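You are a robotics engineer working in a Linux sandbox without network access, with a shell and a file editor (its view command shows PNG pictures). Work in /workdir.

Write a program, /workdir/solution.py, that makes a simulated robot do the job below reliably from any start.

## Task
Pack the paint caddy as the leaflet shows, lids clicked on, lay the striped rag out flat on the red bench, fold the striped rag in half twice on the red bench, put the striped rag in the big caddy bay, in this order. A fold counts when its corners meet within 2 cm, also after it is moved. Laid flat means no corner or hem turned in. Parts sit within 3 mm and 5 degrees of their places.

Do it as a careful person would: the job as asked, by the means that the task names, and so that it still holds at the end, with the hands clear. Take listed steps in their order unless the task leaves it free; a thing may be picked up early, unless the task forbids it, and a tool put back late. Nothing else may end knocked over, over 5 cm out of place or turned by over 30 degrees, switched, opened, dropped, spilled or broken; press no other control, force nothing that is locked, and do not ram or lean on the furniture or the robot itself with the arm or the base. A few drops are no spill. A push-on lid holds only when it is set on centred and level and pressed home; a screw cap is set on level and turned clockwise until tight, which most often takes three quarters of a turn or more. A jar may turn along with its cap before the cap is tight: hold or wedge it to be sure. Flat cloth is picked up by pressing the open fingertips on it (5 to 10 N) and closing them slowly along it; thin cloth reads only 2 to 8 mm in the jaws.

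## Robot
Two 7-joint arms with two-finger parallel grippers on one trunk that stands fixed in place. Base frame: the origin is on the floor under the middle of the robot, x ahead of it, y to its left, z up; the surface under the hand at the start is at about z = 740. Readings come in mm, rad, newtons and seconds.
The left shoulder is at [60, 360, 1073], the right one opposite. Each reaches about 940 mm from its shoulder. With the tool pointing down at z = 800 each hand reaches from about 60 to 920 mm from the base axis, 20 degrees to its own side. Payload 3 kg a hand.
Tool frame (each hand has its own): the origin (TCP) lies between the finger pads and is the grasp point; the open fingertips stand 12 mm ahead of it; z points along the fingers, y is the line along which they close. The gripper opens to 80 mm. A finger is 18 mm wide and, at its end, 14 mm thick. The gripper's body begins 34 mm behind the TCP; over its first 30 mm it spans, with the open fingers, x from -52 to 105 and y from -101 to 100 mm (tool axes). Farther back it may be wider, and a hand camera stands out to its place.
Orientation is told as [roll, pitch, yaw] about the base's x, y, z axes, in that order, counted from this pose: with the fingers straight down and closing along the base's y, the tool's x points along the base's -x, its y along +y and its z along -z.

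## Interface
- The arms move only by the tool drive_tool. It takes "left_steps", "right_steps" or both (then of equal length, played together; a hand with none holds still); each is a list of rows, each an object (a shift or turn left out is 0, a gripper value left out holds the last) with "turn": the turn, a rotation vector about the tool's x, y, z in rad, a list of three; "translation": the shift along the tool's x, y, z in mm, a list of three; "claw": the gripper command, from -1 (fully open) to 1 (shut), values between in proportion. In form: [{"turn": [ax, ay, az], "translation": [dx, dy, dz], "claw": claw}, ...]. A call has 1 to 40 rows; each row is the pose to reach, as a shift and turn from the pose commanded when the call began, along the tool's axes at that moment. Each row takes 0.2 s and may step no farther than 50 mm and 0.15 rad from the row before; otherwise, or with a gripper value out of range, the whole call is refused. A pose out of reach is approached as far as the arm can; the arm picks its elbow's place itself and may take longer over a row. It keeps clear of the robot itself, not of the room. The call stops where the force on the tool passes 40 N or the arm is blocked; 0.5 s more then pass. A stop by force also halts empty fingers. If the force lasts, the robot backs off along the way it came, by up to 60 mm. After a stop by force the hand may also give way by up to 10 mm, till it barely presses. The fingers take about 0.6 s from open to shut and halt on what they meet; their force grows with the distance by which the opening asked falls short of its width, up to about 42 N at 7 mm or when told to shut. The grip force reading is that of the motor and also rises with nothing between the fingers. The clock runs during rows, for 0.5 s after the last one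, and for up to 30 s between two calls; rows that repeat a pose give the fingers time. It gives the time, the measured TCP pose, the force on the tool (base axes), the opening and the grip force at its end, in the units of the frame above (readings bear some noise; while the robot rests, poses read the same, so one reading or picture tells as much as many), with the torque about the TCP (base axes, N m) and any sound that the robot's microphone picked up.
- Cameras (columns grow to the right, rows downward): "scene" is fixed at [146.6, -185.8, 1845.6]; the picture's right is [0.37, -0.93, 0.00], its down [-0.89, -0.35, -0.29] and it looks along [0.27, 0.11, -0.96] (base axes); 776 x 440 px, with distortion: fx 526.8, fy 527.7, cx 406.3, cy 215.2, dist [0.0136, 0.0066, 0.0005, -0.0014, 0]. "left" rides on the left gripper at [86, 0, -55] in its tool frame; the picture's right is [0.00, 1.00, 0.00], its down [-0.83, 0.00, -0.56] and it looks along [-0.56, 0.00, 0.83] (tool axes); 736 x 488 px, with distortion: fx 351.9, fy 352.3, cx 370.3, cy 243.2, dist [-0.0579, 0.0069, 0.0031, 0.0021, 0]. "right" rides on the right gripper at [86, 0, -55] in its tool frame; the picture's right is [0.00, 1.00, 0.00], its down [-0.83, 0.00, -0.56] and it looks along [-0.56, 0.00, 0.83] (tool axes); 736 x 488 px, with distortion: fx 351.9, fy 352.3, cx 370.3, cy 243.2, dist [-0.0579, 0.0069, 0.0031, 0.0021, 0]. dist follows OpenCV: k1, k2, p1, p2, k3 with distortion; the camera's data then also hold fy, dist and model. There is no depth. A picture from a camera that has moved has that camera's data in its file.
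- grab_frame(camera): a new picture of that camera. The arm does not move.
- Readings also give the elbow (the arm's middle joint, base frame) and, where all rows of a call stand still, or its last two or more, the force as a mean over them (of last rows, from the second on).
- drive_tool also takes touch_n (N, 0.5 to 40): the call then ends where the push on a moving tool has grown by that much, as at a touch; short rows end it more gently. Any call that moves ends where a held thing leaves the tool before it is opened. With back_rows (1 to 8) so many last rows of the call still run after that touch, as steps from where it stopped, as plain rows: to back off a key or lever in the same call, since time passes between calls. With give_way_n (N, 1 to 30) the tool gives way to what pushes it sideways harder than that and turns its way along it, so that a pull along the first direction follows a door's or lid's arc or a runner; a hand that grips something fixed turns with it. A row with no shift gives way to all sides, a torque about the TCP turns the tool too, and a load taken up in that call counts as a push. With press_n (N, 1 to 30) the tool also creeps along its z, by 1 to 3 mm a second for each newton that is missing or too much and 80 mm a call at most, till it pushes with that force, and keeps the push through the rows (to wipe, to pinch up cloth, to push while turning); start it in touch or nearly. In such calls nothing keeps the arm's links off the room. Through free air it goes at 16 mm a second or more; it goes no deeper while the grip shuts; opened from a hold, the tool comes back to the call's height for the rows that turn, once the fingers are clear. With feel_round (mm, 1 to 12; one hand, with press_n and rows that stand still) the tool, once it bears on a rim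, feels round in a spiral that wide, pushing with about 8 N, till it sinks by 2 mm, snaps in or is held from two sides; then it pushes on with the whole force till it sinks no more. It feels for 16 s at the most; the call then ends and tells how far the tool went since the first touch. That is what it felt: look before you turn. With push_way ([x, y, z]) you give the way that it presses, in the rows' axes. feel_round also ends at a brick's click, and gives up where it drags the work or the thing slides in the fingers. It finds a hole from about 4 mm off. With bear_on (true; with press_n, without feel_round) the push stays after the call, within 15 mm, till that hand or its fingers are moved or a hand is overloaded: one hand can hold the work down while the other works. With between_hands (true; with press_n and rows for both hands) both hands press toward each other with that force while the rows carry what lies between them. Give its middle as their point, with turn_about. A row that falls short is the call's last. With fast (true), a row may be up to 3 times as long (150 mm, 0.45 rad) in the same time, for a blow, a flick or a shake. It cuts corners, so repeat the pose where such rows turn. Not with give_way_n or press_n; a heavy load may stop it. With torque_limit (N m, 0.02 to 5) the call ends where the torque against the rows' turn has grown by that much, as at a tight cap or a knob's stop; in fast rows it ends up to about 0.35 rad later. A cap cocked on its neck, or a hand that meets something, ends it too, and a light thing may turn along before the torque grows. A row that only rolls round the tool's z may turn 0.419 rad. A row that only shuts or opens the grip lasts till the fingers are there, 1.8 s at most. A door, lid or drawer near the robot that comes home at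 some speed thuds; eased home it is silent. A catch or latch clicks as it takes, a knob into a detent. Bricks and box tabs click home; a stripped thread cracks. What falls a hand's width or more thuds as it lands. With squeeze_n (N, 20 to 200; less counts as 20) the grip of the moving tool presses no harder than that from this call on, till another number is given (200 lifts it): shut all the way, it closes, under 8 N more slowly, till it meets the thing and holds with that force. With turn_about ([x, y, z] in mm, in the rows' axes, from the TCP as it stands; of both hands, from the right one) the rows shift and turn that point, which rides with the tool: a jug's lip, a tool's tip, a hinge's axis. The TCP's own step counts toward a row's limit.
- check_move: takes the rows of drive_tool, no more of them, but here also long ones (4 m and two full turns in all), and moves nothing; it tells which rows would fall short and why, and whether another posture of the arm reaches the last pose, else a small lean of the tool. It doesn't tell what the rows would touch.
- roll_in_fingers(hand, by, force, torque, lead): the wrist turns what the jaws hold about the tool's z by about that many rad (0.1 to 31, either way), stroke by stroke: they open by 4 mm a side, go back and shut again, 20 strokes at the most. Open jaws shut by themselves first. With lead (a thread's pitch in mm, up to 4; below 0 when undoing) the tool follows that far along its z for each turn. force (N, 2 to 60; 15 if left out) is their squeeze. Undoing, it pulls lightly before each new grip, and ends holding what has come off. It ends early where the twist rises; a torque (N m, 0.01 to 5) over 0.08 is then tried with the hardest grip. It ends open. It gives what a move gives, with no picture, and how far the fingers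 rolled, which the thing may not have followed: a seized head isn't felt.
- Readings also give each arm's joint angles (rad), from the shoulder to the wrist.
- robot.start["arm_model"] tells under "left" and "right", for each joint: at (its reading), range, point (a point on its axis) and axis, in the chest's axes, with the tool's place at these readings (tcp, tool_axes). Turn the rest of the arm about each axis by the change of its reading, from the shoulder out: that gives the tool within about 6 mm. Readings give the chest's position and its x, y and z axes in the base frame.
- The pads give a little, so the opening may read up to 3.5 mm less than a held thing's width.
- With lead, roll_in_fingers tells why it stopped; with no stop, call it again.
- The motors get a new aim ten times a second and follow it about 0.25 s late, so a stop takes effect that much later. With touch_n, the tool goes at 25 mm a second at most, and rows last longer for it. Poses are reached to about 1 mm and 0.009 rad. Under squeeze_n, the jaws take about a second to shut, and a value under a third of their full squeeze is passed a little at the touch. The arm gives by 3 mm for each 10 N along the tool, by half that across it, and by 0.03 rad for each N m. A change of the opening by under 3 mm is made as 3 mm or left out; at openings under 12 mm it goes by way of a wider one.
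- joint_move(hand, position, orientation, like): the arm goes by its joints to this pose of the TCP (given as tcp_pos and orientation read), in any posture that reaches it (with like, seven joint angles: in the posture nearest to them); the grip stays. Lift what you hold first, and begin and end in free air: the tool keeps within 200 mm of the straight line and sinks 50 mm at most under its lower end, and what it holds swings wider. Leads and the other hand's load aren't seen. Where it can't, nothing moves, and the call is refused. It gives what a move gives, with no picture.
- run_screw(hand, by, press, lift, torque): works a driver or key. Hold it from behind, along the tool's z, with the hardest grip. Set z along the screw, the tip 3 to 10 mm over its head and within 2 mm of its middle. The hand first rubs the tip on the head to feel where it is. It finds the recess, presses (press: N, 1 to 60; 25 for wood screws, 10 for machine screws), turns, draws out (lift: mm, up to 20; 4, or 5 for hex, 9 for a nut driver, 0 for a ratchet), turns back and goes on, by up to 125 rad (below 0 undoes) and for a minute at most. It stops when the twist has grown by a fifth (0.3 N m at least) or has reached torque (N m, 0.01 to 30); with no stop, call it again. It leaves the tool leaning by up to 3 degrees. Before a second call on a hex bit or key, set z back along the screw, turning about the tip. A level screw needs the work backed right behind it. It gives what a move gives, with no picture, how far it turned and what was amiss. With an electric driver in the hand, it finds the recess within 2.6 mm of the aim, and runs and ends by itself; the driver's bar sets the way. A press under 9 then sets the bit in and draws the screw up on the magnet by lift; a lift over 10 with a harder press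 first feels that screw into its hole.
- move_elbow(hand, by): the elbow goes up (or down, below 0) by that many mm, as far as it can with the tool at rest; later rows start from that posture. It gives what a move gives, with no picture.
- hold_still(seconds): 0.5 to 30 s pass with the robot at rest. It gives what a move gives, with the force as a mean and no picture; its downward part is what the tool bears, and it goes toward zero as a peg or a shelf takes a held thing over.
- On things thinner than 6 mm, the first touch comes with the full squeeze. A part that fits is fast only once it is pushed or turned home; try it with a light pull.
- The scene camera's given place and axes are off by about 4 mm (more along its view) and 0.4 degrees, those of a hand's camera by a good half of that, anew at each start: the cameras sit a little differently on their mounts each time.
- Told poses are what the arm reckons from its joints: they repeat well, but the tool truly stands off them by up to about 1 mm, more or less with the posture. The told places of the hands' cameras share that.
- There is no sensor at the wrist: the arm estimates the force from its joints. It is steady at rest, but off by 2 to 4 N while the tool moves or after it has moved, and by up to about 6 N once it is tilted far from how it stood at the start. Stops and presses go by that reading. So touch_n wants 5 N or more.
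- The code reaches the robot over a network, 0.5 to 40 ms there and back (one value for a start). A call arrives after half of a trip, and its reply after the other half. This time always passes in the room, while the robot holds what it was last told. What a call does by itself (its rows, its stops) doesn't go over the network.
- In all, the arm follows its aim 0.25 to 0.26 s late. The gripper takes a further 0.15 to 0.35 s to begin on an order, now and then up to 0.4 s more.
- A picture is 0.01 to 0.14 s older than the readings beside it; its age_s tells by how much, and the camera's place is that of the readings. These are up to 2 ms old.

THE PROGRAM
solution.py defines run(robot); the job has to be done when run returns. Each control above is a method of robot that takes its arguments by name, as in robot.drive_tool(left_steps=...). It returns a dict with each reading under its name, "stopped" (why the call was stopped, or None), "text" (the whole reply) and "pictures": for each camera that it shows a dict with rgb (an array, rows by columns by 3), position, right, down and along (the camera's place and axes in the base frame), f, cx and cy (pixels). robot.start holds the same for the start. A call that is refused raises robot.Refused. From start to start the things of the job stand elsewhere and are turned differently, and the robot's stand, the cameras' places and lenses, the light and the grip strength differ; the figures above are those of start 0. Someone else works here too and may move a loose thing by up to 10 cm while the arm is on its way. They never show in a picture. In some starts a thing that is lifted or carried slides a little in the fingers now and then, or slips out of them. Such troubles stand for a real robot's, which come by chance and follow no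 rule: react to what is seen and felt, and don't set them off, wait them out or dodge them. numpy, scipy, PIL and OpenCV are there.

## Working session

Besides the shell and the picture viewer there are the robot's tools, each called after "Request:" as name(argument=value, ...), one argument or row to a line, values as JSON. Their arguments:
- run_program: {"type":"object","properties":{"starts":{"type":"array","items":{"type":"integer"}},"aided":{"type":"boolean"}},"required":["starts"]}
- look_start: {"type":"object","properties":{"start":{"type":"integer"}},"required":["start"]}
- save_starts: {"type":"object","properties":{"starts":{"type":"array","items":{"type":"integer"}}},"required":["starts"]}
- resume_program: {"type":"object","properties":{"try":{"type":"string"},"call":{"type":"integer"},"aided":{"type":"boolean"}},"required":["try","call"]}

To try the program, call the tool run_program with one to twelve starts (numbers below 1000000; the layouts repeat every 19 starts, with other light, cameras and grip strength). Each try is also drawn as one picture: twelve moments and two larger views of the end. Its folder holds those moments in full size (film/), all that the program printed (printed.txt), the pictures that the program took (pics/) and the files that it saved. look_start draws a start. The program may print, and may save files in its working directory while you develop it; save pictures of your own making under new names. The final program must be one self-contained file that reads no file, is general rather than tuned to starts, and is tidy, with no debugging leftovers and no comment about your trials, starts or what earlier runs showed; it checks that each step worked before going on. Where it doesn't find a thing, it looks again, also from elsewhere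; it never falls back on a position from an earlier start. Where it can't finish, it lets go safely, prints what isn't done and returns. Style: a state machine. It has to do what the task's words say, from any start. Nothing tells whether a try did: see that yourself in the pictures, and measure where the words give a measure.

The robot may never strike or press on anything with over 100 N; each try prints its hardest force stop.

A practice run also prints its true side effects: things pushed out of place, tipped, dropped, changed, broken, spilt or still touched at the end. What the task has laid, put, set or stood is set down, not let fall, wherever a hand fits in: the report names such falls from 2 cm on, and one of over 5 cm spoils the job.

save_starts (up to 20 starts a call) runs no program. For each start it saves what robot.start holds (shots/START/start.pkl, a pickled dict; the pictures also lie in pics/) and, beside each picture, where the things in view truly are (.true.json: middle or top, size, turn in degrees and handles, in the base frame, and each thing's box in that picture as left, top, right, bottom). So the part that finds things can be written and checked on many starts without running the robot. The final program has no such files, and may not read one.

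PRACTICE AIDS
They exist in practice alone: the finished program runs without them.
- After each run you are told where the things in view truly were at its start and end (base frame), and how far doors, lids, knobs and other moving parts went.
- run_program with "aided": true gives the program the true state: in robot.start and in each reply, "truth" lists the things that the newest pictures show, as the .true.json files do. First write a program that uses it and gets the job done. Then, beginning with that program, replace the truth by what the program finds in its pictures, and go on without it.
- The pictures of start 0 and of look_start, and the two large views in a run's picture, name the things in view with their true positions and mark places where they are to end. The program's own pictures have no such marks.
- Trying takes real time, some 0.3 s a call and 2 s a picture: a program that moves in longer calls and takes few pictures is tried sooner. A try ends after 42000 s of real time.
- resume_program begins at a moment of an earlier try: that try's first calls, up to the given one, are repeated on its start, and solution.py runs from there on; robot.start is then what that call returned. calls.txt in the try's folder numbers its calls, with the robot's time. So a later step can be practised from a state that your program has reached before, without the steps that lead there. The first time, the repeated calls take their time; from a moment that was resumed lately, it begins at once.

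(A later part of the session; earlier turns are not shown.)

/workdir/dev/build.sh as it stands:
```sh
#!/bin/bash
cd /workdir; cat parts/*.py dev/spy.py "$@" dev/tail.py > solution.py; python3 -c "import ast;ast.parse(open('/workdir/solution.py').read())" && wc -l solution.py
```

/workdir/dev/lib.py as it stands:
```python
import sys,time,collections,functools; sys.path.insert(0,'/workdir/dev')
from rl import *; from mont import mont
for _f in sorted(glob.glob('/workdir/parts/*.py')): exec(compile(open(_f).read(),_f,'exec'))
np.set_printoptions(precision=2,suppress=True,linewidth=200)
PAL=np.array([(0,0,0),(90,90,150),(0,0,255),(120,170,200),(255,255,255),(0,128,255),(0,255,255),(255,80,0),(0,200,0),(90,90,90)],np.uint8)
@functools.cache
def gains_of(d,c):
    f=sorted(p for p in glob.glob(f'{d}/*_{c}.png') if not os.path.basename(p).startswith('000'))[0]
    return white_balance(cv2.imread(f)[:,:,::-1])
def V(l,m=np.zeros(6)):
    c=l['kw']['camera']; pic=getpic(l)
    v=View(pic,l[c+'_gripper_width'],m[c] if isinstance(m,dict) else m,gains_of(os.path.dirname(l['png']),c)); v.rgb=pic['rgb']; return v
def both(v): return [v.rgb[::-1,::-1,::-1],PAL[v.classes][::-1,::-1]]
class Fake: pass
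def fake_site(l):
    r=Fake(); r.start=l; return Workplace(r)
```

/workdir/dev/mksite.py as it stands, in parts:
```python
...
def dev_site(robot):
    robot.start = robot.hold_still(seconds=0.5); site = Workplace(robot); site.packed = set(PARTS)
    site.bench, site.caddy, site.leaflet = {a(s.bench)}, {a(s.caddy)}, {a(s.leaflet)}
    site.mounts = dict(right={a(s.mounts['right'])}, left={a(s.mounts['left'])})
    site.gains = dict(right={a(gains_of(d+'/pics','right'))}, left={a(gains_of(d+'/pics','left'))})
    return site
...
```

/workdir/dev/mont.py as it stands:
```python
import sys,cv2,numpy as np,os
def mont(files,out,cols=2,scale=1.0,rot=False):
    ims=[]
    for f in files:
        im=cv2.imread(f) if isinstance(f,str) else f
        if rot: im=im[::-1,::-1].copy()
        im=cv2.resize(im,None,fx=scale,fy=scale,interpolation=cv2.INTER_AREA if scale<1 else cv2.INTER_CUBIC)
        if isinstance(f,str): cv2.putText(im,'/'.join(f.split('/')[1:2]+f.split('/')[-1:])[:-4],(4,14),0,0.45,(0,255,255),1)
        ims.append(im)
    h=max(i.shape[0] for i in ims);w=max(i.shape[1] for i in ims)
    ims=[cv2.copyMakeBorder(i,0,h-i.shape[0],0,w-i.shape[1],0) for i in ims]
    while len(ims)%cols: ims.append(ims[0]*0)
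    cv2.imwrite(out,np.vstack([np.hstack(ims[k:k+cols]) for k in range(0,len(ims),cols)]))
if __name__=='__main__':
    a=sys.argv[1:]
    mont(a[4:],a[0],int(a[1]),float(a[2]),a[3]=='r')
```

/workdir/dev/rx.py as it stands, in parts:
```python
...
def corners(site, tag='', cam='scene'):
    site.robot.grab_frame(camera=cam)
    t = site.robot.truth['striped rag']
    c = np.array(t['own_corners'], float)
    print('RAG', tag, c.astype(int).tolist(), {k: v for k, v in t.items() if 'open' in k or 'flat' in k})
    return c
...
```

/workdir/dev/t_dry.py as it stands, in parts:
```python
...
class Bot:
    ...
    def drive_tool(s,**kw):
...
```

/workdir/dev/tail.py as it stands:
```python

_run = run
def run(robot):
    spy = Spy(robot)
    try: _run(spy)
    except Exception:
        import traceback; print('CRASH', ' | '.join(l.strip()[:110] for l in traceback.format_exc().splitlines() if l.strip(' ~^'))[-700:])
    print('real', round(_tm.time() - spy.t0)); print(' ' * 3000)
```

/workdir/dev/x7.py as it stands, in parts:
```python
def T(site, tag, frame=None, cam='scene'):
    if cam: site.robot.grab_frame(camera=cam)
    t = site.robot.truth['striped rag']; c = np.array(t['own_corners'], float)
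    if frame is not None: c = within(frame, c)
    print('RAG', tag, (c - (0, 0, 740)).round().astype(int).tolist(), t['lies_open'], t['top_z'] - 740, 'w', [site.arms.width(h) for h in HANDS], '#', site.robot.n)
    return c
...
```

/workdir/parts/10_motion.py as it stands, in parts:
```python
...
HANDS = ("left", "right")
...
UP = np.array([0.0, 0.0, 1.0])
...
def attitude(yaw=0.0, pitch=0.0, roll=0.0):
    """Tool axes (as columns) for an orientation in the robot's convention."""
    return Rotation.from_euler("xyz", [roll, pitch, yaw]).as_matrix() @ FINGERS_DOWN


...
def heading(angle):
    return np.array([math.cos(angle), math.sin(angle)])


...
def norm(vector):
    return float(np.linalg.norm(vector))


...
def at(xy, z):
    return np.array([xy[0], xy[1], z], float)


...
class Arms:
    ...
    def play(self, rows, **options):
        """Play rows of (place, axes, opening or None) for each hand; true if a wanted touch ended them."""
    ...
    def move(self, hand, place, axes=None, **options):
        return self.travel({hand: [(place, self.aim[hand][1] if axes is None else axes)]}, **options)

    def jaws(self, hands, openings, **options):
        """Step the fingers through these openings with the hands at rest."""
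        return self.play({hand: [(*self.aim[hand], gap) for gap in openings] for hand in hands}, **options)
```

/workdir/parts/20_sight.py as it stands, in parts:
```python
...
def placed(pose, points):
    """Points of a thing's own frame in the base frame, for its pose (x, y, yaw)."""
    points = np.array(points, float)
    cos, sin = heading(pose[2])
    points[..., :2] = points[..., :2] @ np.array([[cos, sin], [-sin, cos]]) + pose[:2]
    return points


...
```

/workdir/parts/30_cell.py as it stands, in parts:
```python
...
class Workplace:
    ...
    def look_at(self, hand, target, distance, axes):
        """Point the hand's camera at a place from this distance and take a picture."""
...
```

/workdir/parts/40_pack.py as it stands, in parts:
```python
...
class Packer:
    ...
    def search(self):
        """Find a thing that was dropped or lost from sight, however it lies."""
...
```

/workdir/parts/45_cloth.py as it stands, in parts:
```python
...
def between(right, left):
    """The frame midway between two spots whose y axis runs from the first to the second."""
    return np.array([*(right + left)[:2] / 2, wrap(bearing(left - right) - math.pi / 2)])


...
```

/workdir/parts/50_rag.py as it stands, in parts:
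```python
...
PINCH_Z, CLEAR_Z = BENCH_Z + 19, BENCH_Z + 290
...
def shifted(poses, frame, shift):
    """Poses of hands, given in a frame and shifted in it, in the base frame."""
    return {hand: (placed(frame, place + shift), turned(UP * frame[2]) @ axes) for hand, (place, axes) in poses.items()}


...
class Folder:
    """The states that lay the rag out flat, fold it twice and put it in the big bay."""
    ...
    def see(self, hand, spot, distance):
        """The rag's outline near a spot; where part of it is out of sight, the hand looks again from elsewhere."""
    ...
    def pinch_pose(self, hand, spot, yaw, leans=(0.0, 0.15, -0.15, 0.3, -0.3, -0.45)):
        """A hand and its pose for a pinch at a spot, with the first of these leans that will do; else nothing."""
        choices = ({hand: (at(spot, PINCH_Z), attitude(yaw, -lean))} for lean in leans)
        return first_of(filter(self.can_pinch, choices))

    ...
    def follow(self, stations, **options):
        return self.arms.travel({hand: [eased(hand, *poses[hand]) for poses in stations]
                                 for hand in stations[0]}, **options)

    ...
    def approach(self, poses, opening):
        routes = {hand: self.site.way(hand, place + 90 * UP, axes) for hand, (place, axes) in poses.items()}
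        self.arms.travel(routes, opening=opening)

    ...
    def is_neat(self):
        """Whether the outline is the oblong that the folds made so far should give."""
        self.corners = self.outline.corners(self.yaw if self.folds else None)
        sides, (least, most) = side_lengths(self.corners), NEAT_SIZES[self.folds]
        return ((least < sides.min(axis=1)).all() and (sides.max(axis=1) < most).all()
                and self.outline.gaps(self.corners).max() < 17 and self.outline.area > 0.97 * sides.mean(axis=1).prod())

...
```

```bash
cd /workdir/dev; cat mksite.py e7.py; cat ../parts/30_cell.py
```

```text
from lib import *
def mksite(d):
    f=d+'/site.pkl'
    S=states(d)
    site=fake_site(S[0][1]); site.packed=set(PARTS)
    if not os.path.exists(f):
        R=[l for s,l in S if s==S[0][0]]
        site.find_furniture([V(l) for l in R[:-6]])
        cal=lambda ls,c:max((calibrate([V(l) for l in ls],c,dp) for dp in (-8,0,8)),key=lambda r:r[2])
        fit={h:cal([l for l in R[-6:] if l['kw']['camera']==h],site.caddy) for h in HANDS}
        t=tr(next(l for s,l in S if s.startswith('READ_RAG')),'paint caddy'); c=np.array([*t.get('centre',t.get('top'))[:2],fit['right'][1][2]])
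        pickle.dump(dict(bench=site.bench,leaflet=site.leaflet,caddy=c,mounts={h:fit[h][0] for h in HANDS}),open(f,'wb'))
    site.__dict__.update(pickle.load(open(f,'rb')))
    return site,S
def outline_of(site,l):
    site.arms.reading=l; c=l['kw']['camera']; v=V(l,site.mounts)
    return rag_on_bench(site,[Folder(site).blanked(c,v)]),v
def code(d):
    s,_=mksite(d); a=lambda v:f'np.array({np.round(v,5).tolist()})'
    return f"""
def dev_site(robot):
    robot.start = robot.hold_still(seconds=0.5); site = Workplace(robot); site.packed = set(PARTS)
    site.bench, site.caddy, site.leaflet = {a(s.bench)}, {a(s.caddy)}, {a(s.leaflet)}
    site.mounts = dict(right={a(s.mounts['right'])}, left={a(s.mounts['left'])})
    site.gains = dict(right={a(gains_of(d+'/pics','right'))}, left={a(gains_of(d+'/pics','left'))})
    return site
"""
if __name__=='__main__':
    if len(sys.argv)==2: open('/workdir/dev/site.py.txt','w').write(code(sys.argv[1]))
    else:
        for d in sys.argv[1:]: mksite(d)
def run(robot):
    site = dev_site(robot); f = Folder(site); f.spot = np.array([570., 185]); f.spreads = 1; f.smoothed = True
    robot.drive_tool(left_steps=[{}], right_steps=[{}], squeeze_n=200)
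    go_on(f, State.READ_RAG, 18)


# ---------------------------------------------------------------- the workplace

class State(enum.Enum):
    SURVEY = enum.auto()
    CHOOSE = enum.auto()
    SEARCH = enum.auto()
    NUDGE = enum.auto()
    PICK = enum.auto()
    SET_DOWN = enum.auto()
    SEAT_POT = enum.auto()
    FIT_LID = enum.auto()
    LAY_BRUSH = enum.auto()
    TRIM_BRUSH = enum.auto()
    CHECK_CADDY = enum.auto()
    READ_RAG = enum.auto()
    HANG_RAG = enum.auto()
    SPAN_RAG = enum.auto()
    SPREAD_RAG = enum.auto()
    SMOOTH_RAG = enum.auto()
    FOLD_ONCE = enum.auto()
    FOLD_TWICE = enum.auto()
    TURN_RAG = enum.auto()
    STOW_RAG = enum.auto()
    CENTRE_RAG = enum.auto()
    CHECK_BAY = enum.auto()
    RECOVER = enum.auto()
    GIVE_UP = enum.auto()
    DONE = enum.auto()


BENCH_HALF = np.array([350.0, 625.0])
BARE = (BENCH, RED)
NOT_BARE = votes(set(range(HIDDEN)) - set(BARE))
BENCH_PATTERN = [(border(*(BENCH_HALF + gap), 30), votes(BARE) if gap < 0 else NOT_BARE, 1.0) for gap in (-14, -4, 4, 14)]
# The leaflet's frame: the origin is the middle of its lower edge, and it leans back along x.
PAPER = votes((WHITE, WOOD))
LEAFLET_PATTERN = [(patch(4, 16, -204, 204, 2, 24), PAPER, 3.0), (patch(60, 180, -200, 200, 3, 10), PAPER, 2.0),
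                   (patch(-14, -5, -204, 204, 2, 24), votes(BARE), 3.0),
                   (patch(4, 60, -218, 218, 5, 2), votes(BARE), 1.5)]
LEAFLET_SLOPE, LEAFLET_TOP = 1.9, BENCH_Z + 265
LEAFLET_POINTS = np.array([(x, y, min(BENCH_Z + 10 + LEAFLET_SLOPE * x, LEAFLET_TOP))
                           for x, y in patch(0, 195, -210, 210, 14, 22)])
CADDY_POINTS = np.array([at(xy, CADDY_TOP) for xy in np.vstack(
    [border(139, 164, 36), patch(-139, 139, -112, -26, 28, 7)])])
OVERVIEWS = [{"left": ((572, 150, 1180), (0, 0.75, 0)), "right": ((586, -380, 1184), (0, 0.8, 0))},
             {"left": ((570, 360, 1180), (0, 0.4, 0)), "right": ((510, -220, 1180), (0, 0.4, 0))},
             {"left": ((668, 450, 1126), (-0.3, 0.55, 0)), "right": ((460, -80, 1150), (0.3, 0.6, 0))}]
PARKING = {"left": (np.array([400.0, 680.0, 1000.0]), attitude(0.5)),
           "right": (np.array([560.0, -400.0, 1070.0]), attitude(0.0, 0.35, 0.45))}


class Workplace:
    """The robot, and what it has found out about the bench and the things on it."""

    def __init__(self, robot):
        self.robot = robot
        self.arms = Arms(robot)
        self.mounts, self.gains, self.doubts = {}, {}, 0
        self.bench = self.caddy = self.leaflet = None
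        self.things = {}
        self.packed = set()
        self.busy = []
        self.grid = Grid((620, 0), 760, 4.0)
        self.bare = np.zeros(self.grid.xy.shape[:2], bool)
        self.clutter = np.zeros((0, 3))

    def look(self, hand):
        picture = self.robot.grab_frame(camera=hand)["pictures"][hand]
        if hand not in self.gains:
            self.gains[hand] = white_balance(picture["rgb"])
        return View(picture, self.arms.width(hand), self.mounts.get(hand, np.zeros(6)), self.gains[hand])

    def look_at(self, hand, target, distance, axes):
        """Point the hand's camera at a place from this distance and take a picture."""
        place = target - axes @ (CAMERA_PLACE + distance * CAMERA_AXES[2])
        outward = unit(at(place - SHOULDER[hand], 0))
        for _ in range(60):
            span = stretch(hand, place, axes)
            if WRIST_NEAR + 15 < span < WRIST_FAR - 10 and clearance(place, axes, JAW, self.obstacles()) > 25:
                break
            place = place + (8 * outward if span <= WRIST_NEAR + 15 else 3 * UP - 8 * outward)
        self.go(hand, place, axes, opening=JAW)
        return self.look(hand)

    def overview(self, number):
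        """A picture from each hand, high above the bench; each number gives other points of view."""
        rounds, index = divmod(number, len(OVERVIEWS))
        aside = 25.0 * min(rounds, 1) * heading(math.pi + 1.2 * math.sin(2.4 * rounds))
        self.arms.travel({hand: self.way(hand, place + at(aside, 0), attitude(*turn))
                          for hand, (place, turn) in OVERVIEWS[index].items()}, opening=JAW)
        return [self.look(hand) for hand in HANDS]

    def goal(self, name):
        """A pot, a lid or the brush where the leaflet shows it."""
        kind, paint = name
        spot, z = {"pot": (HOLES.get(paint), CADDY_FLOOR + 31), "lid": (HOLES.get(paint), CADDY_FLOOR + 60),
                   "brush": (SLOT_MIDDLE, SLOT_FLOOR + BRUSH_THICK / 2)}[kind]
        return Thing(kind, paint, at(placed(self.caddy, spot), z), turned(UP * self.caddy[2]))

    def ground(self, xy):
        """Height of what a thing at this place stands on."""
        local = within(self.caddy, xy[:2])
        if (abs(local) > CADDY_HALF).any():
            return BENCH_Z
        return CADDY_FLOOR if (abs(local - BAY_MIDDLE) < BAY_HALF).all() else CADDY_TOP

    def on_bench(self, points, margin):
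        return (abs(within(self.bench, points)[..., :2]) < BENCH_HALF - margin).all(axis=-1)

    def beside_caddy(self, points):
        """Distance of points from the caddy's sides."""
        return np.linalg.norm(np.maximum(abs(within(self.caddy, points)[..., :2]) - CADDY_HALF, 0), axis=-1)

    def beside_leaflet(self, points):
        local = within(self.leaflet, points)[..., :2] - (100, 0)
        return np.linalg.norm(np.maximum(abs(local) - (100, 210), 0), axis=-1)

    def room(self, points):
        """Distance of points from the bench's edges, the caddy and the leaflet."""
        inside = (BENCH_HALF - abs(within(self.bench, points)[..., :2])).min(axis=-1)
        return np.min([inside, self.beside_caddy(points), self.beside_leaflet(points)], axis=0)

    def above_furniture(self, points):
        """How well points in space keep clear of the caddy and the leaflet."""
        height = points[..., 2]
        before = (height - BENCH_Z - 10) / LEAFLET_SLOPE - within(self.leaflet, points)[..., 0]
        leaflet = np.max([self.beside_leaflet(points), before, height - LEAFLET_TOP], axis=0) - 11
        return np.minimum(leaflet, np.maximum(self.beside_caddy(points), 2 * (height - CADDY_TOP)))

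    def obstacles(self, without=None):
        parts = [self.clutter, np.array([[0.0, 0.0, 0.0]])]
        parts += [thing.outline() for name, thing in self.things.items() if name != without]
        parts += [self.goal(name).outline() for name in self.packed if name != without]
        parts += [placed(pose, points) for pose, points in ((self.caddy, CADDY_POINTS), (self.leaflet, LEAFLET_POINTS))
                  if pose is not None]
        return np.vstack(parts)

    def lifted(self, place, axes, opening):
        """The lowest place above this one at which the hand is clear of everything."""
        points = self.obstacles()
        while clearance(place, axes, opening, points) < 6:
            place = place + 2 * UP
        return place

    def way(self, hand, place, axes, load=None):
        """The lowest route on which the hand and its load pass over everything."""
        points = self.obstacles(load.name if load else None)
        start = self.arms.aim[hand][0]
        floor = BENCH_Z + 60 if norm((place - start)[:2]) > 15 else BENCH_Z
        for height in np.arange(max(min(start[2], place[2]), floor), BENCH_Z + 330, 10).tolist() + [BENCH_Z + 330]:
            route = self.arms.route(hand, place, axes, height)
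            poses = [(p + share * (q - p), a @ turned(share * turn_between(a, b)))
                     for (p, a), (q, b) in zip(route, route[1:-1]) for share in (0.0, 0.25, 0.5, 0.75, 1.0)]
            if all(self._passes(*pose, points, load) for pose in poses):
                break
        return route

    @staticmethod
    def _passes(place, axes, points, load):
        points = points[(abs(points - place)[:, :2] < 230).all(axis=1) & (points[:, 2] > place[2] - 130)]
        if load is not None:
            shape = load.carried(place, axes).outline()
            low, high = shape.min(axis=0) - (20, 20, 16), shape.max(axis=0) + (20, 20, 1e3)
            if low[2] < BENCH_Z + 10 or ((points > low) & (points < high)).all(axis=1).any():
                return False
        return not len(points) or min(clearance(place, axes, gap, points) for gap in (0, JAW)) > 24

    def go(self, hand, place, axes, load=None, opening=None):
        """Take a hand to a pose while the other one, unless it holds the rag, gets out of its way."""
        routes = {hand: self.way(hand, place, axes, load)}
        other = OTHER[hand]
        aside, facing = PARKING[other]
        aside = aside + (0, SIDE[other] * max(420 - SIDE[other] * (aside - place)[1], 0), 0)
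        if other not in self.busy and norm(self.arms.aim[other][0] - aside) > 20:
            routes[other] = self.way(other, aside, facing)
        self.arms.travel(routes, opening={hand: opening})

    def find_furniture(self, views):
        """Find the bench, the caddy and the leaflet, and blank out the last two; true if all are known."""
        if self.bench is None:
            bench, score = match_pattern(views, BENCH_PATTERN, BENCH_Z, (650, 0), 300,
                                         np.radians(np.arange(-16, 16.1, 1)), 4.0)
            if score < 0.2:
                return False
            self.bench = bench
        caddy, score = max((find_pattern([view], CADDY_PATTERN, CADDY_TOP, self.bench, 520) for view in views[1::2]),
                           key=lambda found: found[1])
        if score < 0.45:
            return False
        self.caddy = caddy
        for view in views:
            self.hide_caddy(view)
        leaflet, score = match_pattern(views, LEAFLET_PATTERN, BENCH_Z, self.bench, 520,
                                       self.bench[2] + np.radians(np.arange(-40, 40.1, 2)), 4.0)
        if score > 0.3 and self.on_bench(placed(leaflet, (100, 0)), 60):
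            self.leaflet = leaflet
        for view in views if self.leaflet is not None else ():
            self.hide_leaflet(view)
        return self.leaflet is not None

    def hide_caddy(self, view):
        view.hide(placed(self.caddy, [at(xy, z) for xy in border(*CADDY_HALF, 6) for z in (BENCH_Z, CADDY_TOP)]))

    def hide_leaflet(self, view):
        view.hide(placed(self.leaflet, np.vstack([LEAFLET_POINTS, np.minimum(LEAFLET_POINTS, BENCH_Z)])))

    def find_caddy_from_above(self):
        """Look down into the big bay and note where the caddy is; gives the picture."""
        for distance in (330, 430):
            view = self.look_at("right", at(placed(self.caddy, BAY_MIDDLE + (50, 0)), CADDY_FLOOR), distance,
                                attitude(self.caddy[2], 0.5))
            pose, score = find_pattern([view], CADDY_PATTERN, CADDY_TOP, self.caddy, 130)
            if score > 0.3:
                self.caddy = fit_edges(view, pose, CADDY_EDGES)[0]
                return view
        raise Setback("the caddy is not to be seen")

    def calibrate_camera(self, hand):
        """Find how the hand's camera sits on its mount by looking at the caddy from several sides."""
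        target = at(placed(self.caddy, (-20, -50 if hand == "right" else 20)), CADDY_TOP)
        outward = bearing(target - SHOULDER[hand])
        stands = {"right": ((0.8, 0.35, 330), (0.0, 0.0, 240), (-0.8, 0.35, 300)),
                  "left": ((0.6, 0.0, 400), (0.0, -0.2, 330), (-0.6, 0.0, 400))}[hand]
        views = [self.look_at(hand, target, distance + 25 * self.doubts, attitude(outward + yaw, pitch))
                 for yaw, pitch, distance in stands]
        mount, caddy, agreement = max((calibrate(views, self.caddy, depth) for depth in range(-12, 13, 6)),
                                      key=lambda fit: fit[2])
        if agreement < (0.76 if hand == "right" else 0.58) - 0.08 * self.doubts or norm(mount[:3]) > 22:
            self.doubts += 1
            raise Setback(f"the {hand} camera's pictures of the caddy disagree")
        self.mounts[hand] = mount
        if hand == "right":
            self.caddy = caddy

    def confirm_caddy(self, view, load=None):
        """Refine the caddy's pose in a close picture; false if it is not where it was."""
        blockers = [self.goal(name) for name in self.packed] + ([load] if load else [])
        pose, support, agreement = fit_edges(view, self.caddy, CADDY_EDGES, [b for b in blockers if b.kind in SIZES])
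        needed = (0, 21) if load and load.kind == "brush" else (8, 30)
        if (support < needed).any() or agreement < 0.55 or norm((pose - self.caddy)[:2]) > 6:
            return False
        if support[0] > 15:
            self.caddy = pose
        return True

    def map_bench(self, views):
        """Note where the bench is bare, and take whatever else lies on it for a heap of cloth."""
        cells = self.grid.level(BENCH_Z)
        seen = np.array([view.classes_at(cells) for view in views])
        usable = self.on_bench(cells, 8) & (self.beside_caddy(cells) > 6) & (self.beside_leaflet(cells) > 6)
        self.bare = np.isin(seen, BARE).any(axis=0)
        for thing in self.things.values():
            index = np.round((thing.outline()[:, 1::-1] - self.grid.origin[::-1]) / self.grid.cell).astype(np.int32)
            under = cv2.fillConvexPoly(np.zeros(self.bare.shape, np.uint8), cv2.convexHull(index), 1)
            self.bare |= ndimage.binary_dilation(under, iterations=2)
        heap = ndimage.binary_opening(usable & ~self.bare & (seen != HIDDEN).any(axis=0), iterations=4)
        blobs, count = ndimage.label(heap)
        pale = ndimage.sum_labels((seen == WHITE).any(axis=0), blobs, np.arange(count + 1)) * self.grid.cell ** 2
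        heap &= pale[blobs] > 4000
        depth = ndimage.distance_transform_edt(heap) * self.grid.cell
        self.clutter = np.dstack([self.grid.xy, BENCH_Z + np.minimum(8 + 1.6 * depth, 65)])[::2, ::2][heap[::2, ::2]]
        self.bare = usable & ~heap & (seen != HIDDEN).any(axis=0)

    def retreat(self):
        """Lift the free hands clear, and bring an arm that is stuck or cramped back to an easy posture."""
        arms = self.arms
        for hand in sorted(set(HANDS) - set(self.busy), key=lambda h: -arms.place(h)[2]):
            for outward in (0, 40):
                place = arms.aim[hand][0]
                apart = at(place - arms.aim[OTHER[hand]][0], 0)
                clear = at(place + unit(apart) * np.clip(290 - norm(apart), 0, 50), max(place[2], BENCH_Z + 170))
                with contextlib.suppress(Setback):
                    if norm(clear - place) > 1:
                        arms.move(hand, clear + outward * unit(at(place - SHOULDER[hand], 0)))
                    break
        for hand in HANDS:
            if hand not in self.busy and arms.is_cramped(hand) and arms.place(hand)[2] > BENCH_Z + 75:
                arms.unwind(hand, *PARKING[hand])
```

```bash
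cd /workdir; grep -nE "^(==|RAG|QUAD|TRUE|CRASH|Setback|CLOSE)" runs/034_start91/printed.txt | sed -n '/FOLD_ONCE/,$p' | head -50 | cut -c1-200; ls runs/034_start91 runs/034_start91/pics | head -20; tail -3 runs/034_start91/calls.txt
```

```text
549:== FOLD_ONCE  1123
564:RAG refound [-12.0, 8.0, 2.4]
565:RAG mid [[159, 141, 106], [127, -113, 137], [-1, -144, 1], [1, 145, 1]] 0.54 137.0 w [2.7, 2.7] # 475
569:RAG over [[46, 128, 26], [5, -131, 43], [-13, -146, 1], [2, 145, 1]] 0.5 43.0 w [2.7, 2.7] # 478
570:RAG hands [[31.0, 105.0, 34.0], [22.0, -123.0, 34.0]]
574:RAG gone [[3, 128, 20], [-9, -151, 1], [-14, -146, 1], [2, 145, 1]] 0.51 20.0 w [39.5, 39.9] # 481
581:RAG stroked [[-3, 128, 15], [-10, -155, 1], [-15, -146, 1], [3, 144, 1]] 0.51 17.0 w [0.0, 0.0] # 487
585:== READ_RAG  1223
592:QUAD 1 True [[293.0, 304.0], [223.0, 215.0]] [3.0, 6.0, 9.0, 5.0] 0.998
593:TRUE 1 [[714, 290, 755], [431, 305, 741], [441, 309, 741], [730, 283, 741]] xy 300 3d 300 0.51 757.0
596:CLOSE f1 498
599:CLOSE f1 500
602:CLOSE f1 502
605:CLOSE f1 504
607:== FOLD_TWICE  1239
619:RAG behind False [[-67, 106, 50], [-294, 108, 1], [-285, 113, 1], [-54, 102, 36]] 0.44 59.0 w [3.8, 9.9] # 516
625:RAG refound [7.0, 1.0, 0.8]
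626:RAG mid [[84, 108, 81], [3, 106, 1], [12, 110, 1], [88, 98, 68]] 0.28 88.0 w [3.8, 9.9] # 521
630:RAG over [[27, 111, 34], [0, 105, 1], [10, 110, 1], [37, 101, 25]] 0.26 43.0 w [3.4, 9.9] # 524
631:RAG hands [[32.0, 85.0, 38.0], [33.0, -85.0, 38.0]]
635:RAG gone [[14, 112, 8], [0, 105, 1], [10, 110, 1], [27, 103, 25]] 0.26 27.0 w [39.5, 39.9] # 527
641:RAG stroked [[13, 112, 6], [-1, 105, 2], [10, 110, 1], [15, 105, 21]] 0.26 21.0 w [0.0, 0.0] # 532
645:== READ_RAG  1321
652:QUAD 2 True [[150.0, 154.0], [227.0, 219.0]] [1.0, 4.0, 3.0, 8.0] 0.999
653:TRUE 2 [[446, 311, 746], [432, 304, 742], [443, 309, 741], [448, 304, 761]] xy 16 3d 25 0.26 761.0
656:CLOSE f2 543
659:CLOSE f2 545
662:CLOSE f2 547
665:CLOSE f2 549
668:CLOSE f2 551
671:== STOW_RAG  1341
672:RAG staged [[-509, -170, 6], [-502, -184, 2], [-507, -173, 1], [-502, -168, 21]] 0.26 21.0 w [79.4, 0.0] # 553
673:== TURN_RAG  1341
679:== READ_RAG  1363
682:QUAD 2 True [[150.0, 157.0], [226.0, 220.0]] [1.0, 5.0, 3.0, 8.0] 0.999
683:TRUE 2 [[715, 271, 747], [704, 285, 742], [711, 276, 741], [709, 266, 761]] xy 20 3d 27 0.26 762.0
684:== STOW_RAG  1366
685:RAG staged [[-470, 99, 7], [-484, 88, 2], [-475, 95, 1], [-465, 93, 21]] 0.26 22.0 w [79.4, 0.0] # 560
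686:== TURN_RAG  1366
692:== READ_RAG  1379
695:QUAD 2 True [[149.0, 158.0], [226.0, 221.0]] [1.0, 4.0, 2.0, 8.0] 0.998
696:TRUE 2 [[727, 251, 747], [718, 266, 742], [724, 255, 741], [720, 245, 761]] xy 21 3d 28 0.26 762.0
697:== STOW_RAG  1382
698:RAG staged [[-450, 111, 7], [-465, 102, 2], [-454, 108, 1], [-444, 104, 21]] 0.26 22.0 w [79.4, 0.0] # 567
707:Setback in STOW_RAG: the rag is not in the right hand
708:== RECOVER  1403
711:== READ_RAG  1411
719:QUAD 2 True [[150.0, 159.0], [225.0, 220.0]] [1.0, 4.0, 3.0, 8.0] 0.999
720:TRUE 2 [[728, 236, 747], [719, 251, 742], [725, 240, 741], [722, 230, 761]] xy 21 3d 28 0.26 761.0
721:== STOW_RAG  1419
runs/034_start91:
calls.txt
film
film.png
log.pkl
pics
printed.txt
solution.py

runs/034_start91/pics:
000_left.json
000_left.png
000_right.json
000_right.png
000_scene.json
000_scene.png
002_left.json
002_left.png
003_right.json
003_right.png
968 1453.7 s grab_frame
969 1455.5 s drive_tool
970 1457.1 s drive_tool
```

```bash
cd /workdir; cat > dev/s_st.py <<'E'
import sys,glob,re,ast,numpy as np
for d in sorted(glob.glob(f'/workdir/runs/{sys.argv[1]}_start*/'),key=lambda d:int(d.split('start')[1][:-1])):
    s=d.split('start')[1][:-1]; st=''; ws=[]; c0=None
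    for line in open(d+'printed.txt'):
        if line.startswith('=='): st=line.split()[1]; ws=[]
        if st!='STOW_RAG': continue
        m=re.match(r'\s+#(\d+) .* R\d+ \[(.*?)\] o.* F(\[.*?\]) w(\S+)',line)
        if m: ws.append((m.group(1),m.group(2).split(',')[2],m.group(4),'press' in line))
        if line.startswith('RAG staged'): c0=np.array(ast.literal_eval(re.search(r'\[\[.*?\]\]',line).group(0)))
        if line.startswith('Setback'): print(s,'miss',[w[:3] for w in ws if w[3]])
        if line.startswith('RAG bay'):
            c=np.array(ast.literal_eval(re.search(r'\[\[.*?\]\]',line).group(0))); dx=(c-c0)[:,0]
            k=max(i for i,w in enumerate(ws) if w[3])
            print(s,'bay ',[w[:3] for w in ws if w[3]],ws[k+1][2],'shift',np.sort(dx-np.median(dx)).round())
E
python3 dev/s_st.py 034 | awk '{k=$1" "$2; n[k]++; if ($2=="bay" || n[k]<=4) print}'
```

```text
78 bay  [('549', ' 755.4', '32.8'), ('550', ' 754.8', '4.4')] 4.0 shift [-2.  0.  0.  0.]
78 miss [('852', ' 755.6', '31.7'), ('853', ' 756.4', '0.2')]
78 miss [('869', ' 755.2', '33.0'), ('870', ' 756.1', '0.0')]
78 miss [('886', ' 755.3', '31.5'), ('887', ' 755.9', '0.0')]
78 miss [('903', ' 755.5', '32.3'), ('904', ' 755.3', '0.0')]
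91 miss [('573', ' 755.7', '32.3'), ('574', ' 755.7', '0.0')]
91 miss [('590', ' 755.0', '31.9'), ('591', ' 755.4', '0.0')]
91 miss [('607', ' 754.8', '31.5'), ('608', ' 755.0', '0.0')]
91 miss [('624', ' 755.2', '31.9'), ('625', ' 755.0', '0.0')]
96 bay  [('537', ' 756.5', '32.0'), ('538', ' 754.8', '4.2')] 3.6 shift [-4. -2.  2.  2.]
96 bay  [('865', ' 755.7', '32.5'), ('866', ' 754.7', '6.3')] 4.2 shift [-3. -1.  1.  4.]
96 bay  [('1091', ' 755.5', '32.6'), ('1092', ' 755.1', '4.1')] 3.7 shift [-3.  0.  0.  3.]
96 bay  [('1398', ' 755.5', '32.5'), ('1399', ' 754.6', '7.7')] 6.5 shift [-4. -2.  2.  2.]
104 bay  [('441', ' 755.1', '32.6'), ('442', ' 754.3', '4.1')] 3.7 shift [-3.  0.  0.  3.]
104 bay  [('914', ' 755.1', '32.6'), ('915', ' 754.5', '4.1')] 3.7 shift [-2. -0.  0.  2.]
104 bay  [('1237', ' 754.9', '32.6'), ('1238', ' 755.5', '5.2')] 1.9 shift [-6. -4.  4. 28.]
114 bay  [('366', ' 755.7', '32.9'), ('367', ' 754.6', '4.7')] 4.0 shift [-6. -2.  2.  4.]
114 bay  [('718', ' 755.3', '31.6'), ('719', ' 754.7', '2.2')] 2.2 shift [-4. -4.  4. 10.]
114 bay  [('1120', ' 758.6', '32.5'), ('1121', ' 754.8', '2.5')] 2.2 shift [-4. -2.  2.  8.]
117 bay  [('452', ' 755.3', '31.9'), ('453', ' 754.7', '4.7')] 4.3 shift [-2. -0.  0.  2.]
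117 miss [('806', ' 755.3', '31.4'), ('807', ' 755.1', '0.0')]
117 miss [('823', ' 755.4', '32.3'), ('824', ' 755.0', '0.0')]
117 miss [('840', ' 755.2', '31.4'), ('841', ' 755.0', '0.0')]
117 miss [('857', ' 755.3', '31.8'), ('858', ' 754.6', '0.0')]
119 bay  [('535', ' 755.9', '31.7'), ('536', ' 758.1', '6.9')] 2.3 shift [-4. -0.  0.  2.]
119 bay  [('749', ' 756.5', '31.5'), ('750', ' 756.4', '5.1')] 4.6 shift [-8.  0.  0.  4.]
120 bay  [('430', ' 755.3', '32.3'), ('431', ' 754.7', '2.2')] 2.2 shift [-18.  -0.   0.   8.]
120 bay  [('888', ' 755.4', '32.0'), ('889', ' 754.8', '6.1')] 3.8 shift [-2.  0.  0.  1.]
120 bay  [('1127', ' 755.7', '32.0'), ('1128', ' 754.6', '3.8')] 2.2 shift [-2. -0.  0. 12.]
125 bay  [('846', ' 754.7', '32.5'), ('847', ' 754.3', '6.7')] 3.9 shift [-2.  0.  0.  8.]
125 bay  [('1273', ' 754.9', '32.2'), ('1274', ' 754.7', '4.2')] 2.0 shift [-3. -1.  1. 21.]
127 miss [('476', ' 755.7', '32.2'), ('477', ' 755.8', '1.7')]
127 miss [('494', ' 756.9', '32.2'), ('495', ' 755.8', '1.4')]
127 miss [('512', ' 755.7', '31.6'), ('513', ' 755.7', '2.0')]
127 miss [('530', ' 756.5', '31.9'), ('531', ' 755.5', '1.7')]
127 bay  [('637', ' 755.1', '31.9'), ('638', ' 755.2', '1.4')] 0.8 shift [-1.  0.  0.  0.]
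127 bay  [('740', ' 755.6', '32.5'), ('741', ' 755.7', '2.2')] 1.7 shift [-8. -2.  2. 56.]
127 bay  [('1179', ' 755.5', '31.9'), ('1180', ' 754.7', '3.9')] 3.6 shift [-3. -1.  1.  2.]
127 bay  [('1513', ' 755.8', '31.9'), ('1514', ' 754.8', '4.2')] 3.9 shift [-2. -0.  0.  2.]
130 bay  [('523', ' 756.6', '32.2'), ('524', ' 755.1', '3.8')] 3.4 shift [-4. -0.  0.  0.]
130 miss [('892', ' 756.1', '32.4'), ('893', ' 755.1', '0.0')]
130 miss [('909', ' 755.5', '31.6'), ('910', ' 754.5', '0.0')]
130 miss [('926', ' 755.5', '31.9'), ('927', ' 755.2', '0.0')]
130 miss [('943', ' 755.3', '31.6'), ('944', ' 755.0', '0.0')]
```

```bash
cd /workdir
cd dev; python3 mksite.py /workdir/runs/034_start91; cat site.py.txt; cat > e8.py <<'E'
def observe(site, hand, target, yaw, dist=230, pitch=0.9):
    keep = site.busy; site.busy = list(HANDS)
    site.look_at(hand, target, dist, attitude(yaw, pitch)); site.busy = keep
def run(robot):
    site = dev_site(robot); f = Folder(site); arms = site.arms; f.spot = np.array([510., 200]); f.folds = 2; f.yaw = 0.0
    robot.drive_tool(left_steps=[{}], right_steps=[{}], squeeze_n=200)
    f.see("left", f.spot, 290); f.is_neat()
    hem = between(f.corners[0], f.corners[3]); half = norm(f.corners[0] - f.corners[3]) / 2
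    T(site, 'before', hem, None)
    X0, W0, W1, INSET = 16, 36, 22, 16
    inward = heading(hem[2])
    poses = f.pinch_pose("left", placed(hem, (X0 + W0 / 2, half - INSET)), hem[2] - math.pi / 2, (0.1, 0.0, 0.2))
    poses = shifted(poses, np.zeros(3), 3 * UP)
    f.approach(poses, W0)
    f.follow([shifted(poses, np.zeros(3), 22 * UP)], opening=W0)
    f.follow([poses], touch_n=10)
    arms.jaws(["left"], [W0] * 3, press_n=6)
    T(site, 'pressed', hem, 'left')
    gaps = [W0] * 3 + [*np.linspace(W0, W1, 4), W1, W1, W1]
    lag = [W0, *gaps[:-1]]
    arms.play({"left": [(arms.aim["left"][0] + at(inward, 0) * (W0 - l) / 2, poses["left"][1], g) for g, l in zip(gaps, lag)]}, press_n=6)
    T(site, 'closed', hem, 'left')
    arms.move("left", arms.aim["left"][0] + 50 * UP, speed=60)
    T(site, 'lifted', hem, 'left')
    place = at(placed(hem, (34, half - INSET)), PINCH_Z + 2); axes = poses["left"][1]
    arms.move("left", place + 45 * UP, opening=0)
    arms.move("left", place, speed=60)
    arms.jaws(["left"], [0] * 3, press_n=5)
    T(site, 'flattened', hem, 'left')
    arms.move("left", place + 60 * UP, speed=90)
    T(site, 'after', hem, 'left')
    f.see("left", f.spot, 290); f.is_neat()
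E
./build.sh dev/e6.py dev/site.py.txt dev/x7.py dev/e8.py
```

```text
def dev_site(robot):
    robot.start = robot.hold_still(seconds=0.5); site = Workplace(robot); site.packed = set(PARTS)
    site.bench, site.caddy, site.leaflet = np.array([766.0, 72.0, 0.0]), np.array([615.0, -199.0, -0.00121]), np.array([842.0, -248.0, 0.06981])
    site.mounts = dict(right=np.array([-2.02899, -0.21962, 1.39936, 0.00029, -0.00708, -0.0017]), left=np.array([-1.25954, 1.63641, 1.16021, 0.00204, -0.00729, 0.00532]))
    site.gains = dict(right=np.array([0.98911, 1.0, 1.02671]), left=np.array([0.98362, 1.0, 1.14715]))
    return site
2634 solution.py
```

Request:
resume_program(
  try="034_start91",
  call=553,
  aided=true,
)

```text
start 91: the program ran to its end; ended at 849 s after 29 calls; force stops 0; side effects: none; picture: runs/035_start91/film.png
truly, at the start (base frame, mm): green sample pot middle [600.0, 513.0, 771.0], turned 169.0 degrees; blue sample pot middle [857.0, 444.0, 771.0], turned 175.0 degrees; yellow sample pot middle [487.0, 220.0, 771.0], turned 29.0 degrees; orange sample pot middle [804.0, 340.0, 771.0], turned -88.0 degrees; sash brush middle [544.0, 30.0, 748.0], turned -99.0 degrees; green pot lid middle [640.0, 424.0, 747.0], turned 7.0 degrees; blue pot lid middle [528.0, 128.0, 747.0], turned -65.0 degrees; yellow pot lid middle [469.0, 567.0, 747.0], turned 144.0 degrees; orange pot lid middle [542.0, 321.0, 747.0], turned -140.0 degrees; striped rag middle [731.0, 196.0, 756.0], its own corners [[611.0, 206.0, 741.0], [693.0, 259.0, 742.0], [886.0, 237.0, 741.0], [778.0, 119.0, 777.0]], 23% lying open; red bench top [770.0, 75.0, 740.0], turned -90.0 degrees; big caddy bay top [615.0, -131.0, 746.0], turned -90.0 degrees;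 paint caddy middle [615.0, -200.0, 758.0], turned -90.0 degrees; leaflet middle [935.0, -250.0, 873.0], turned -86.0 degrees
truly, at the end (base frame, mm): green sample pot middle [514.0, -274.0, 777.0], turned 150.0 degrees; blue sample pot middle [580.0, -273.0, 777.0], turned 173.0 degrees; yellow sample pot middle [650.0, -274.0, 777.0], turned 29.0 degrees; orange sample pot middle [717.0, -274.0, 777.0], turned -95.0 degrees; sash brush middle [615.0, -337.0, 768.0], turned -91.0 degrees; green pot lid middle [514.0, -274.0, 806.0], turned 6.0 degrees; blue pot lid middle [580.0, -273.0, 806.0], turned -69.0 degrees; yellow pot lid middle [650.0, -274.0, 806.0], turned 144.0 degrees; orange pot lid middle [717.0, -274.0, 806.0], turned -137.0 degrees; striped rag middle [504.0, 201.0, 744.0], its own corners [[449.0, 310.0, 743.0], [432.0, 305.0, 742.0], [444.0, 310.0, 741.0], [445.0, 305.0, 748.0]], 26% lying open; red bench top [770.0, 75.0, 740.0], turned -90.0 degrees; big caddy bay top [615.0, -130.0, 746.0], turned -90.0 degrees; paint caddy middle [615.0, -199.0, 758.0], turned -90.0 degrees
```

```bash
cd /workdir; cut -c1-210 runs/035_start91/printed.txt | head -60; ls runs/035_start91/pics | grep png; cat dev/pm.sh
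```

```text
  #1 t=814.2 r=0.6 L0 [400.5, 679.4, 999.9] o[-0.002, 0.0, 0.501] F[0.2, -2.3, -0.9] w79.4 R0 [559.2, -398.5, 1070.7] o[0.448, 0.353, -0.003] F[2.2, 0.2, 0.6] w0.0 {'seconds': 0.5} 
  #2 t=815.8 r=0.9 L1 [400.5, 679.5, 999.9] o[-0.002, 0.0, 0.501] F[0.2, -2.3, -0.8] w79.4 R1 [558.5, -399.1, 1070.8] o[0.448, 0.353, -0.003] F[2.6, 1.3, 0.4] w0.0 {'squeeze_n': 200} 
  #3 t=818.9 r=1.7 L13 [587.6, 200.5, 938.1] o[0.004, 0.499, 0.005] F[0.4, 0.2, 0.4] w79.4  
  #4 pic left
  #5 t=820.9 r=1.1 L6 [570.1, 241.1, 938.7] o[0.002, 0.499, 0.601] F[-0.3, -1.9, -0.6] w79.4  
  #6 pic left
  #7 t=823.8 r=1.7 L11 [570.1, 152.4, 937.9] o[-0.002, 0.499, -0.6] F[1.6, 0.0, 1.3] w79.4  
  #8 pic left
QUAD 2 True [[149.0, 154.0], [226.0, 218.0]] [0.0, 4.0, 2.0, 8.0] 0.999
TRUE 2 [[446, 311, 746], [432, 304, 742], [443, 309, 741], [448, 304, 761]] xy 16 3d 25 0.26 761.0
RAG before [[14, 111, 6], [0, 103, 2], [11, 108, 1], [16, 104, 21]] 0.26 21.0 w [79.4, 0.0] # 8
  #9 t=826.7 r=1.7 L10 [465.2, 293.6, 851.1] o[0.007, -0.097, -1.592] F[-0.5, -2.1, 0.0] w36.5  
  #10 t=827.8 r=0.7 L3 [464.9, 293.7, 782.9] o[0.0, -0.101, -1.59] F[-0.6, -2.2, 0.9] w36.5  
  #11 t=829.3 r=3.0 L2 [464.9, 294.0, 761.3] o[0.0, -0.103, -1.59] F[-0.7, -1.2, 1.5] w36.5 {'touch_n': 10} 
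  #12 t=830.4 r=3.3 L3 [465.4, 293.3, 758.1] o[0.0, -0.101, -1.59] F[-1.0, 0.1, 2.5] w36.1 {'press_n': 6} 
  #13 pic left
RAG pressed [[15, 110, 3], [1, 103, 4], [11, 108, 1], [17, 102, 5]] 0.26 21.0 w [36.1, 0.0] # 13
  #14 t=833.4 r=9.2 L10 [472.1, 292.8, 757.6] o[0.006, -0.094, -1.59] F[-4.1, -0.1, 5.3] w20.9 {'press_n': 6} 
  #15 pic left
RAG closed [[30, 109, 2], [5, 104, 4], [16, 108, 1], [31, 101, 4]] 0.26 21.0 w [20.9, 0.0] # 15
  #16 t=835.2 r=4.9 L6 [472.0, 293.1, 804.7] o[0.002, -0.096, -1.59] F[-1.0, -0.8, -1.3] w20.5  
  #17 pic left
RAG lifted [[19, 110, 3], [1, 104, 2], [12, 109, 1], [15, 104, 13]] 0.26 21.0 w [20.5, 0.0] # 17
  #18 t=836.5 r=0.8 L1 [466.4, 293.9, 803.7] o[0.002, -0.096, -1.59] F[0.3, -0.9, -0.4] w0.0  
  #19 t=838.2 r=3.8 L6 [466.0, 293.0, 758.8] o[0.002, -0.096, -1.59] F[-1.8, -0.6, 1.4] w0.0  
  #20 t=839.4 r=4.3 L3 [465.9, 293.3, 757.6] o[0.002, -0.094, -1.59] F[-2.2, -0.5, 5.2] w0.0 {'press_n': 5} 
  #21 pic left
RAG flattened [[18, 110, 2], [1, 104, 4], [12, 109, 1], [13, 107, 3]] 0.26 20.0 w [0.0, 0.0] # 21
  #22 t=841.1 r=4.2 L6 [465.4, 293.6, 819.2] o[0.002, -0.096, -1.59] F[-0.9, -0.7, -2.0] w0.0  
  #23 pic left
RAG after [[17, 110, 3], [0, 104, 2], [12, 109, 1], [13, 105, 8]] 0.26 20.0 w [0.0, 0.0] # 23
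  #24 t=844.5 r=2.0 L14 [585.1, 197.5, 938.0] o[-0.004, 0.506, 0.0] F[-0.7, -1.0, -2.2] w79.4  
  #25 pic left
  #26 t=846.4 r=1.2 L6 [571.3, 243.0, 937.6] o[0.001, 0.506, 0.599] F[0.1, -3.5, -0.6] w79.4  
  #27 pic left
  #28 t=849.4 r=2.0 L11 [571.2, 153.4, 937.9] o[-0.005, 0.502, -0.608] F[0.6, 0.4, 0.1] w79.4  
  #29 pic left
QUAD 2 True [[149.0, 154.0], [225.0, 218.0]] [1.0, 4.0, 1.0, 8.0] 1.0
TRUE 2 [[449, 310, 743], [432, 305, 742], [444, 310, 741], [445, 305, 748]] xy 18 3d 18 0.26 760.0
real 56
                                                                                                                                                                                                                  
607_left.png
609_left.png
611_left.png
616_left.png
618_left.png
620_left.png
624_left.png
626_left.png
628_left.png
630_left.png
632_left.png
#!/bin/bash
# pm.sh RUN out cols scale n1 n2 ...
cd /workdir; r=$1; o=$2; c=$3; s=$4; shift 4; f=""; for n in "$@"; do f="$f $(ls runs/$r/pics/$(printf %03d $n)_*.png)"; done; python3 dev/mont.py view/$o.png $c $s r $f
```

```bash
cd /workdir; dev/pm.sh 035_start91 a 3 0.7 607 616 618 620 626 628
```

```text
(no output)
```

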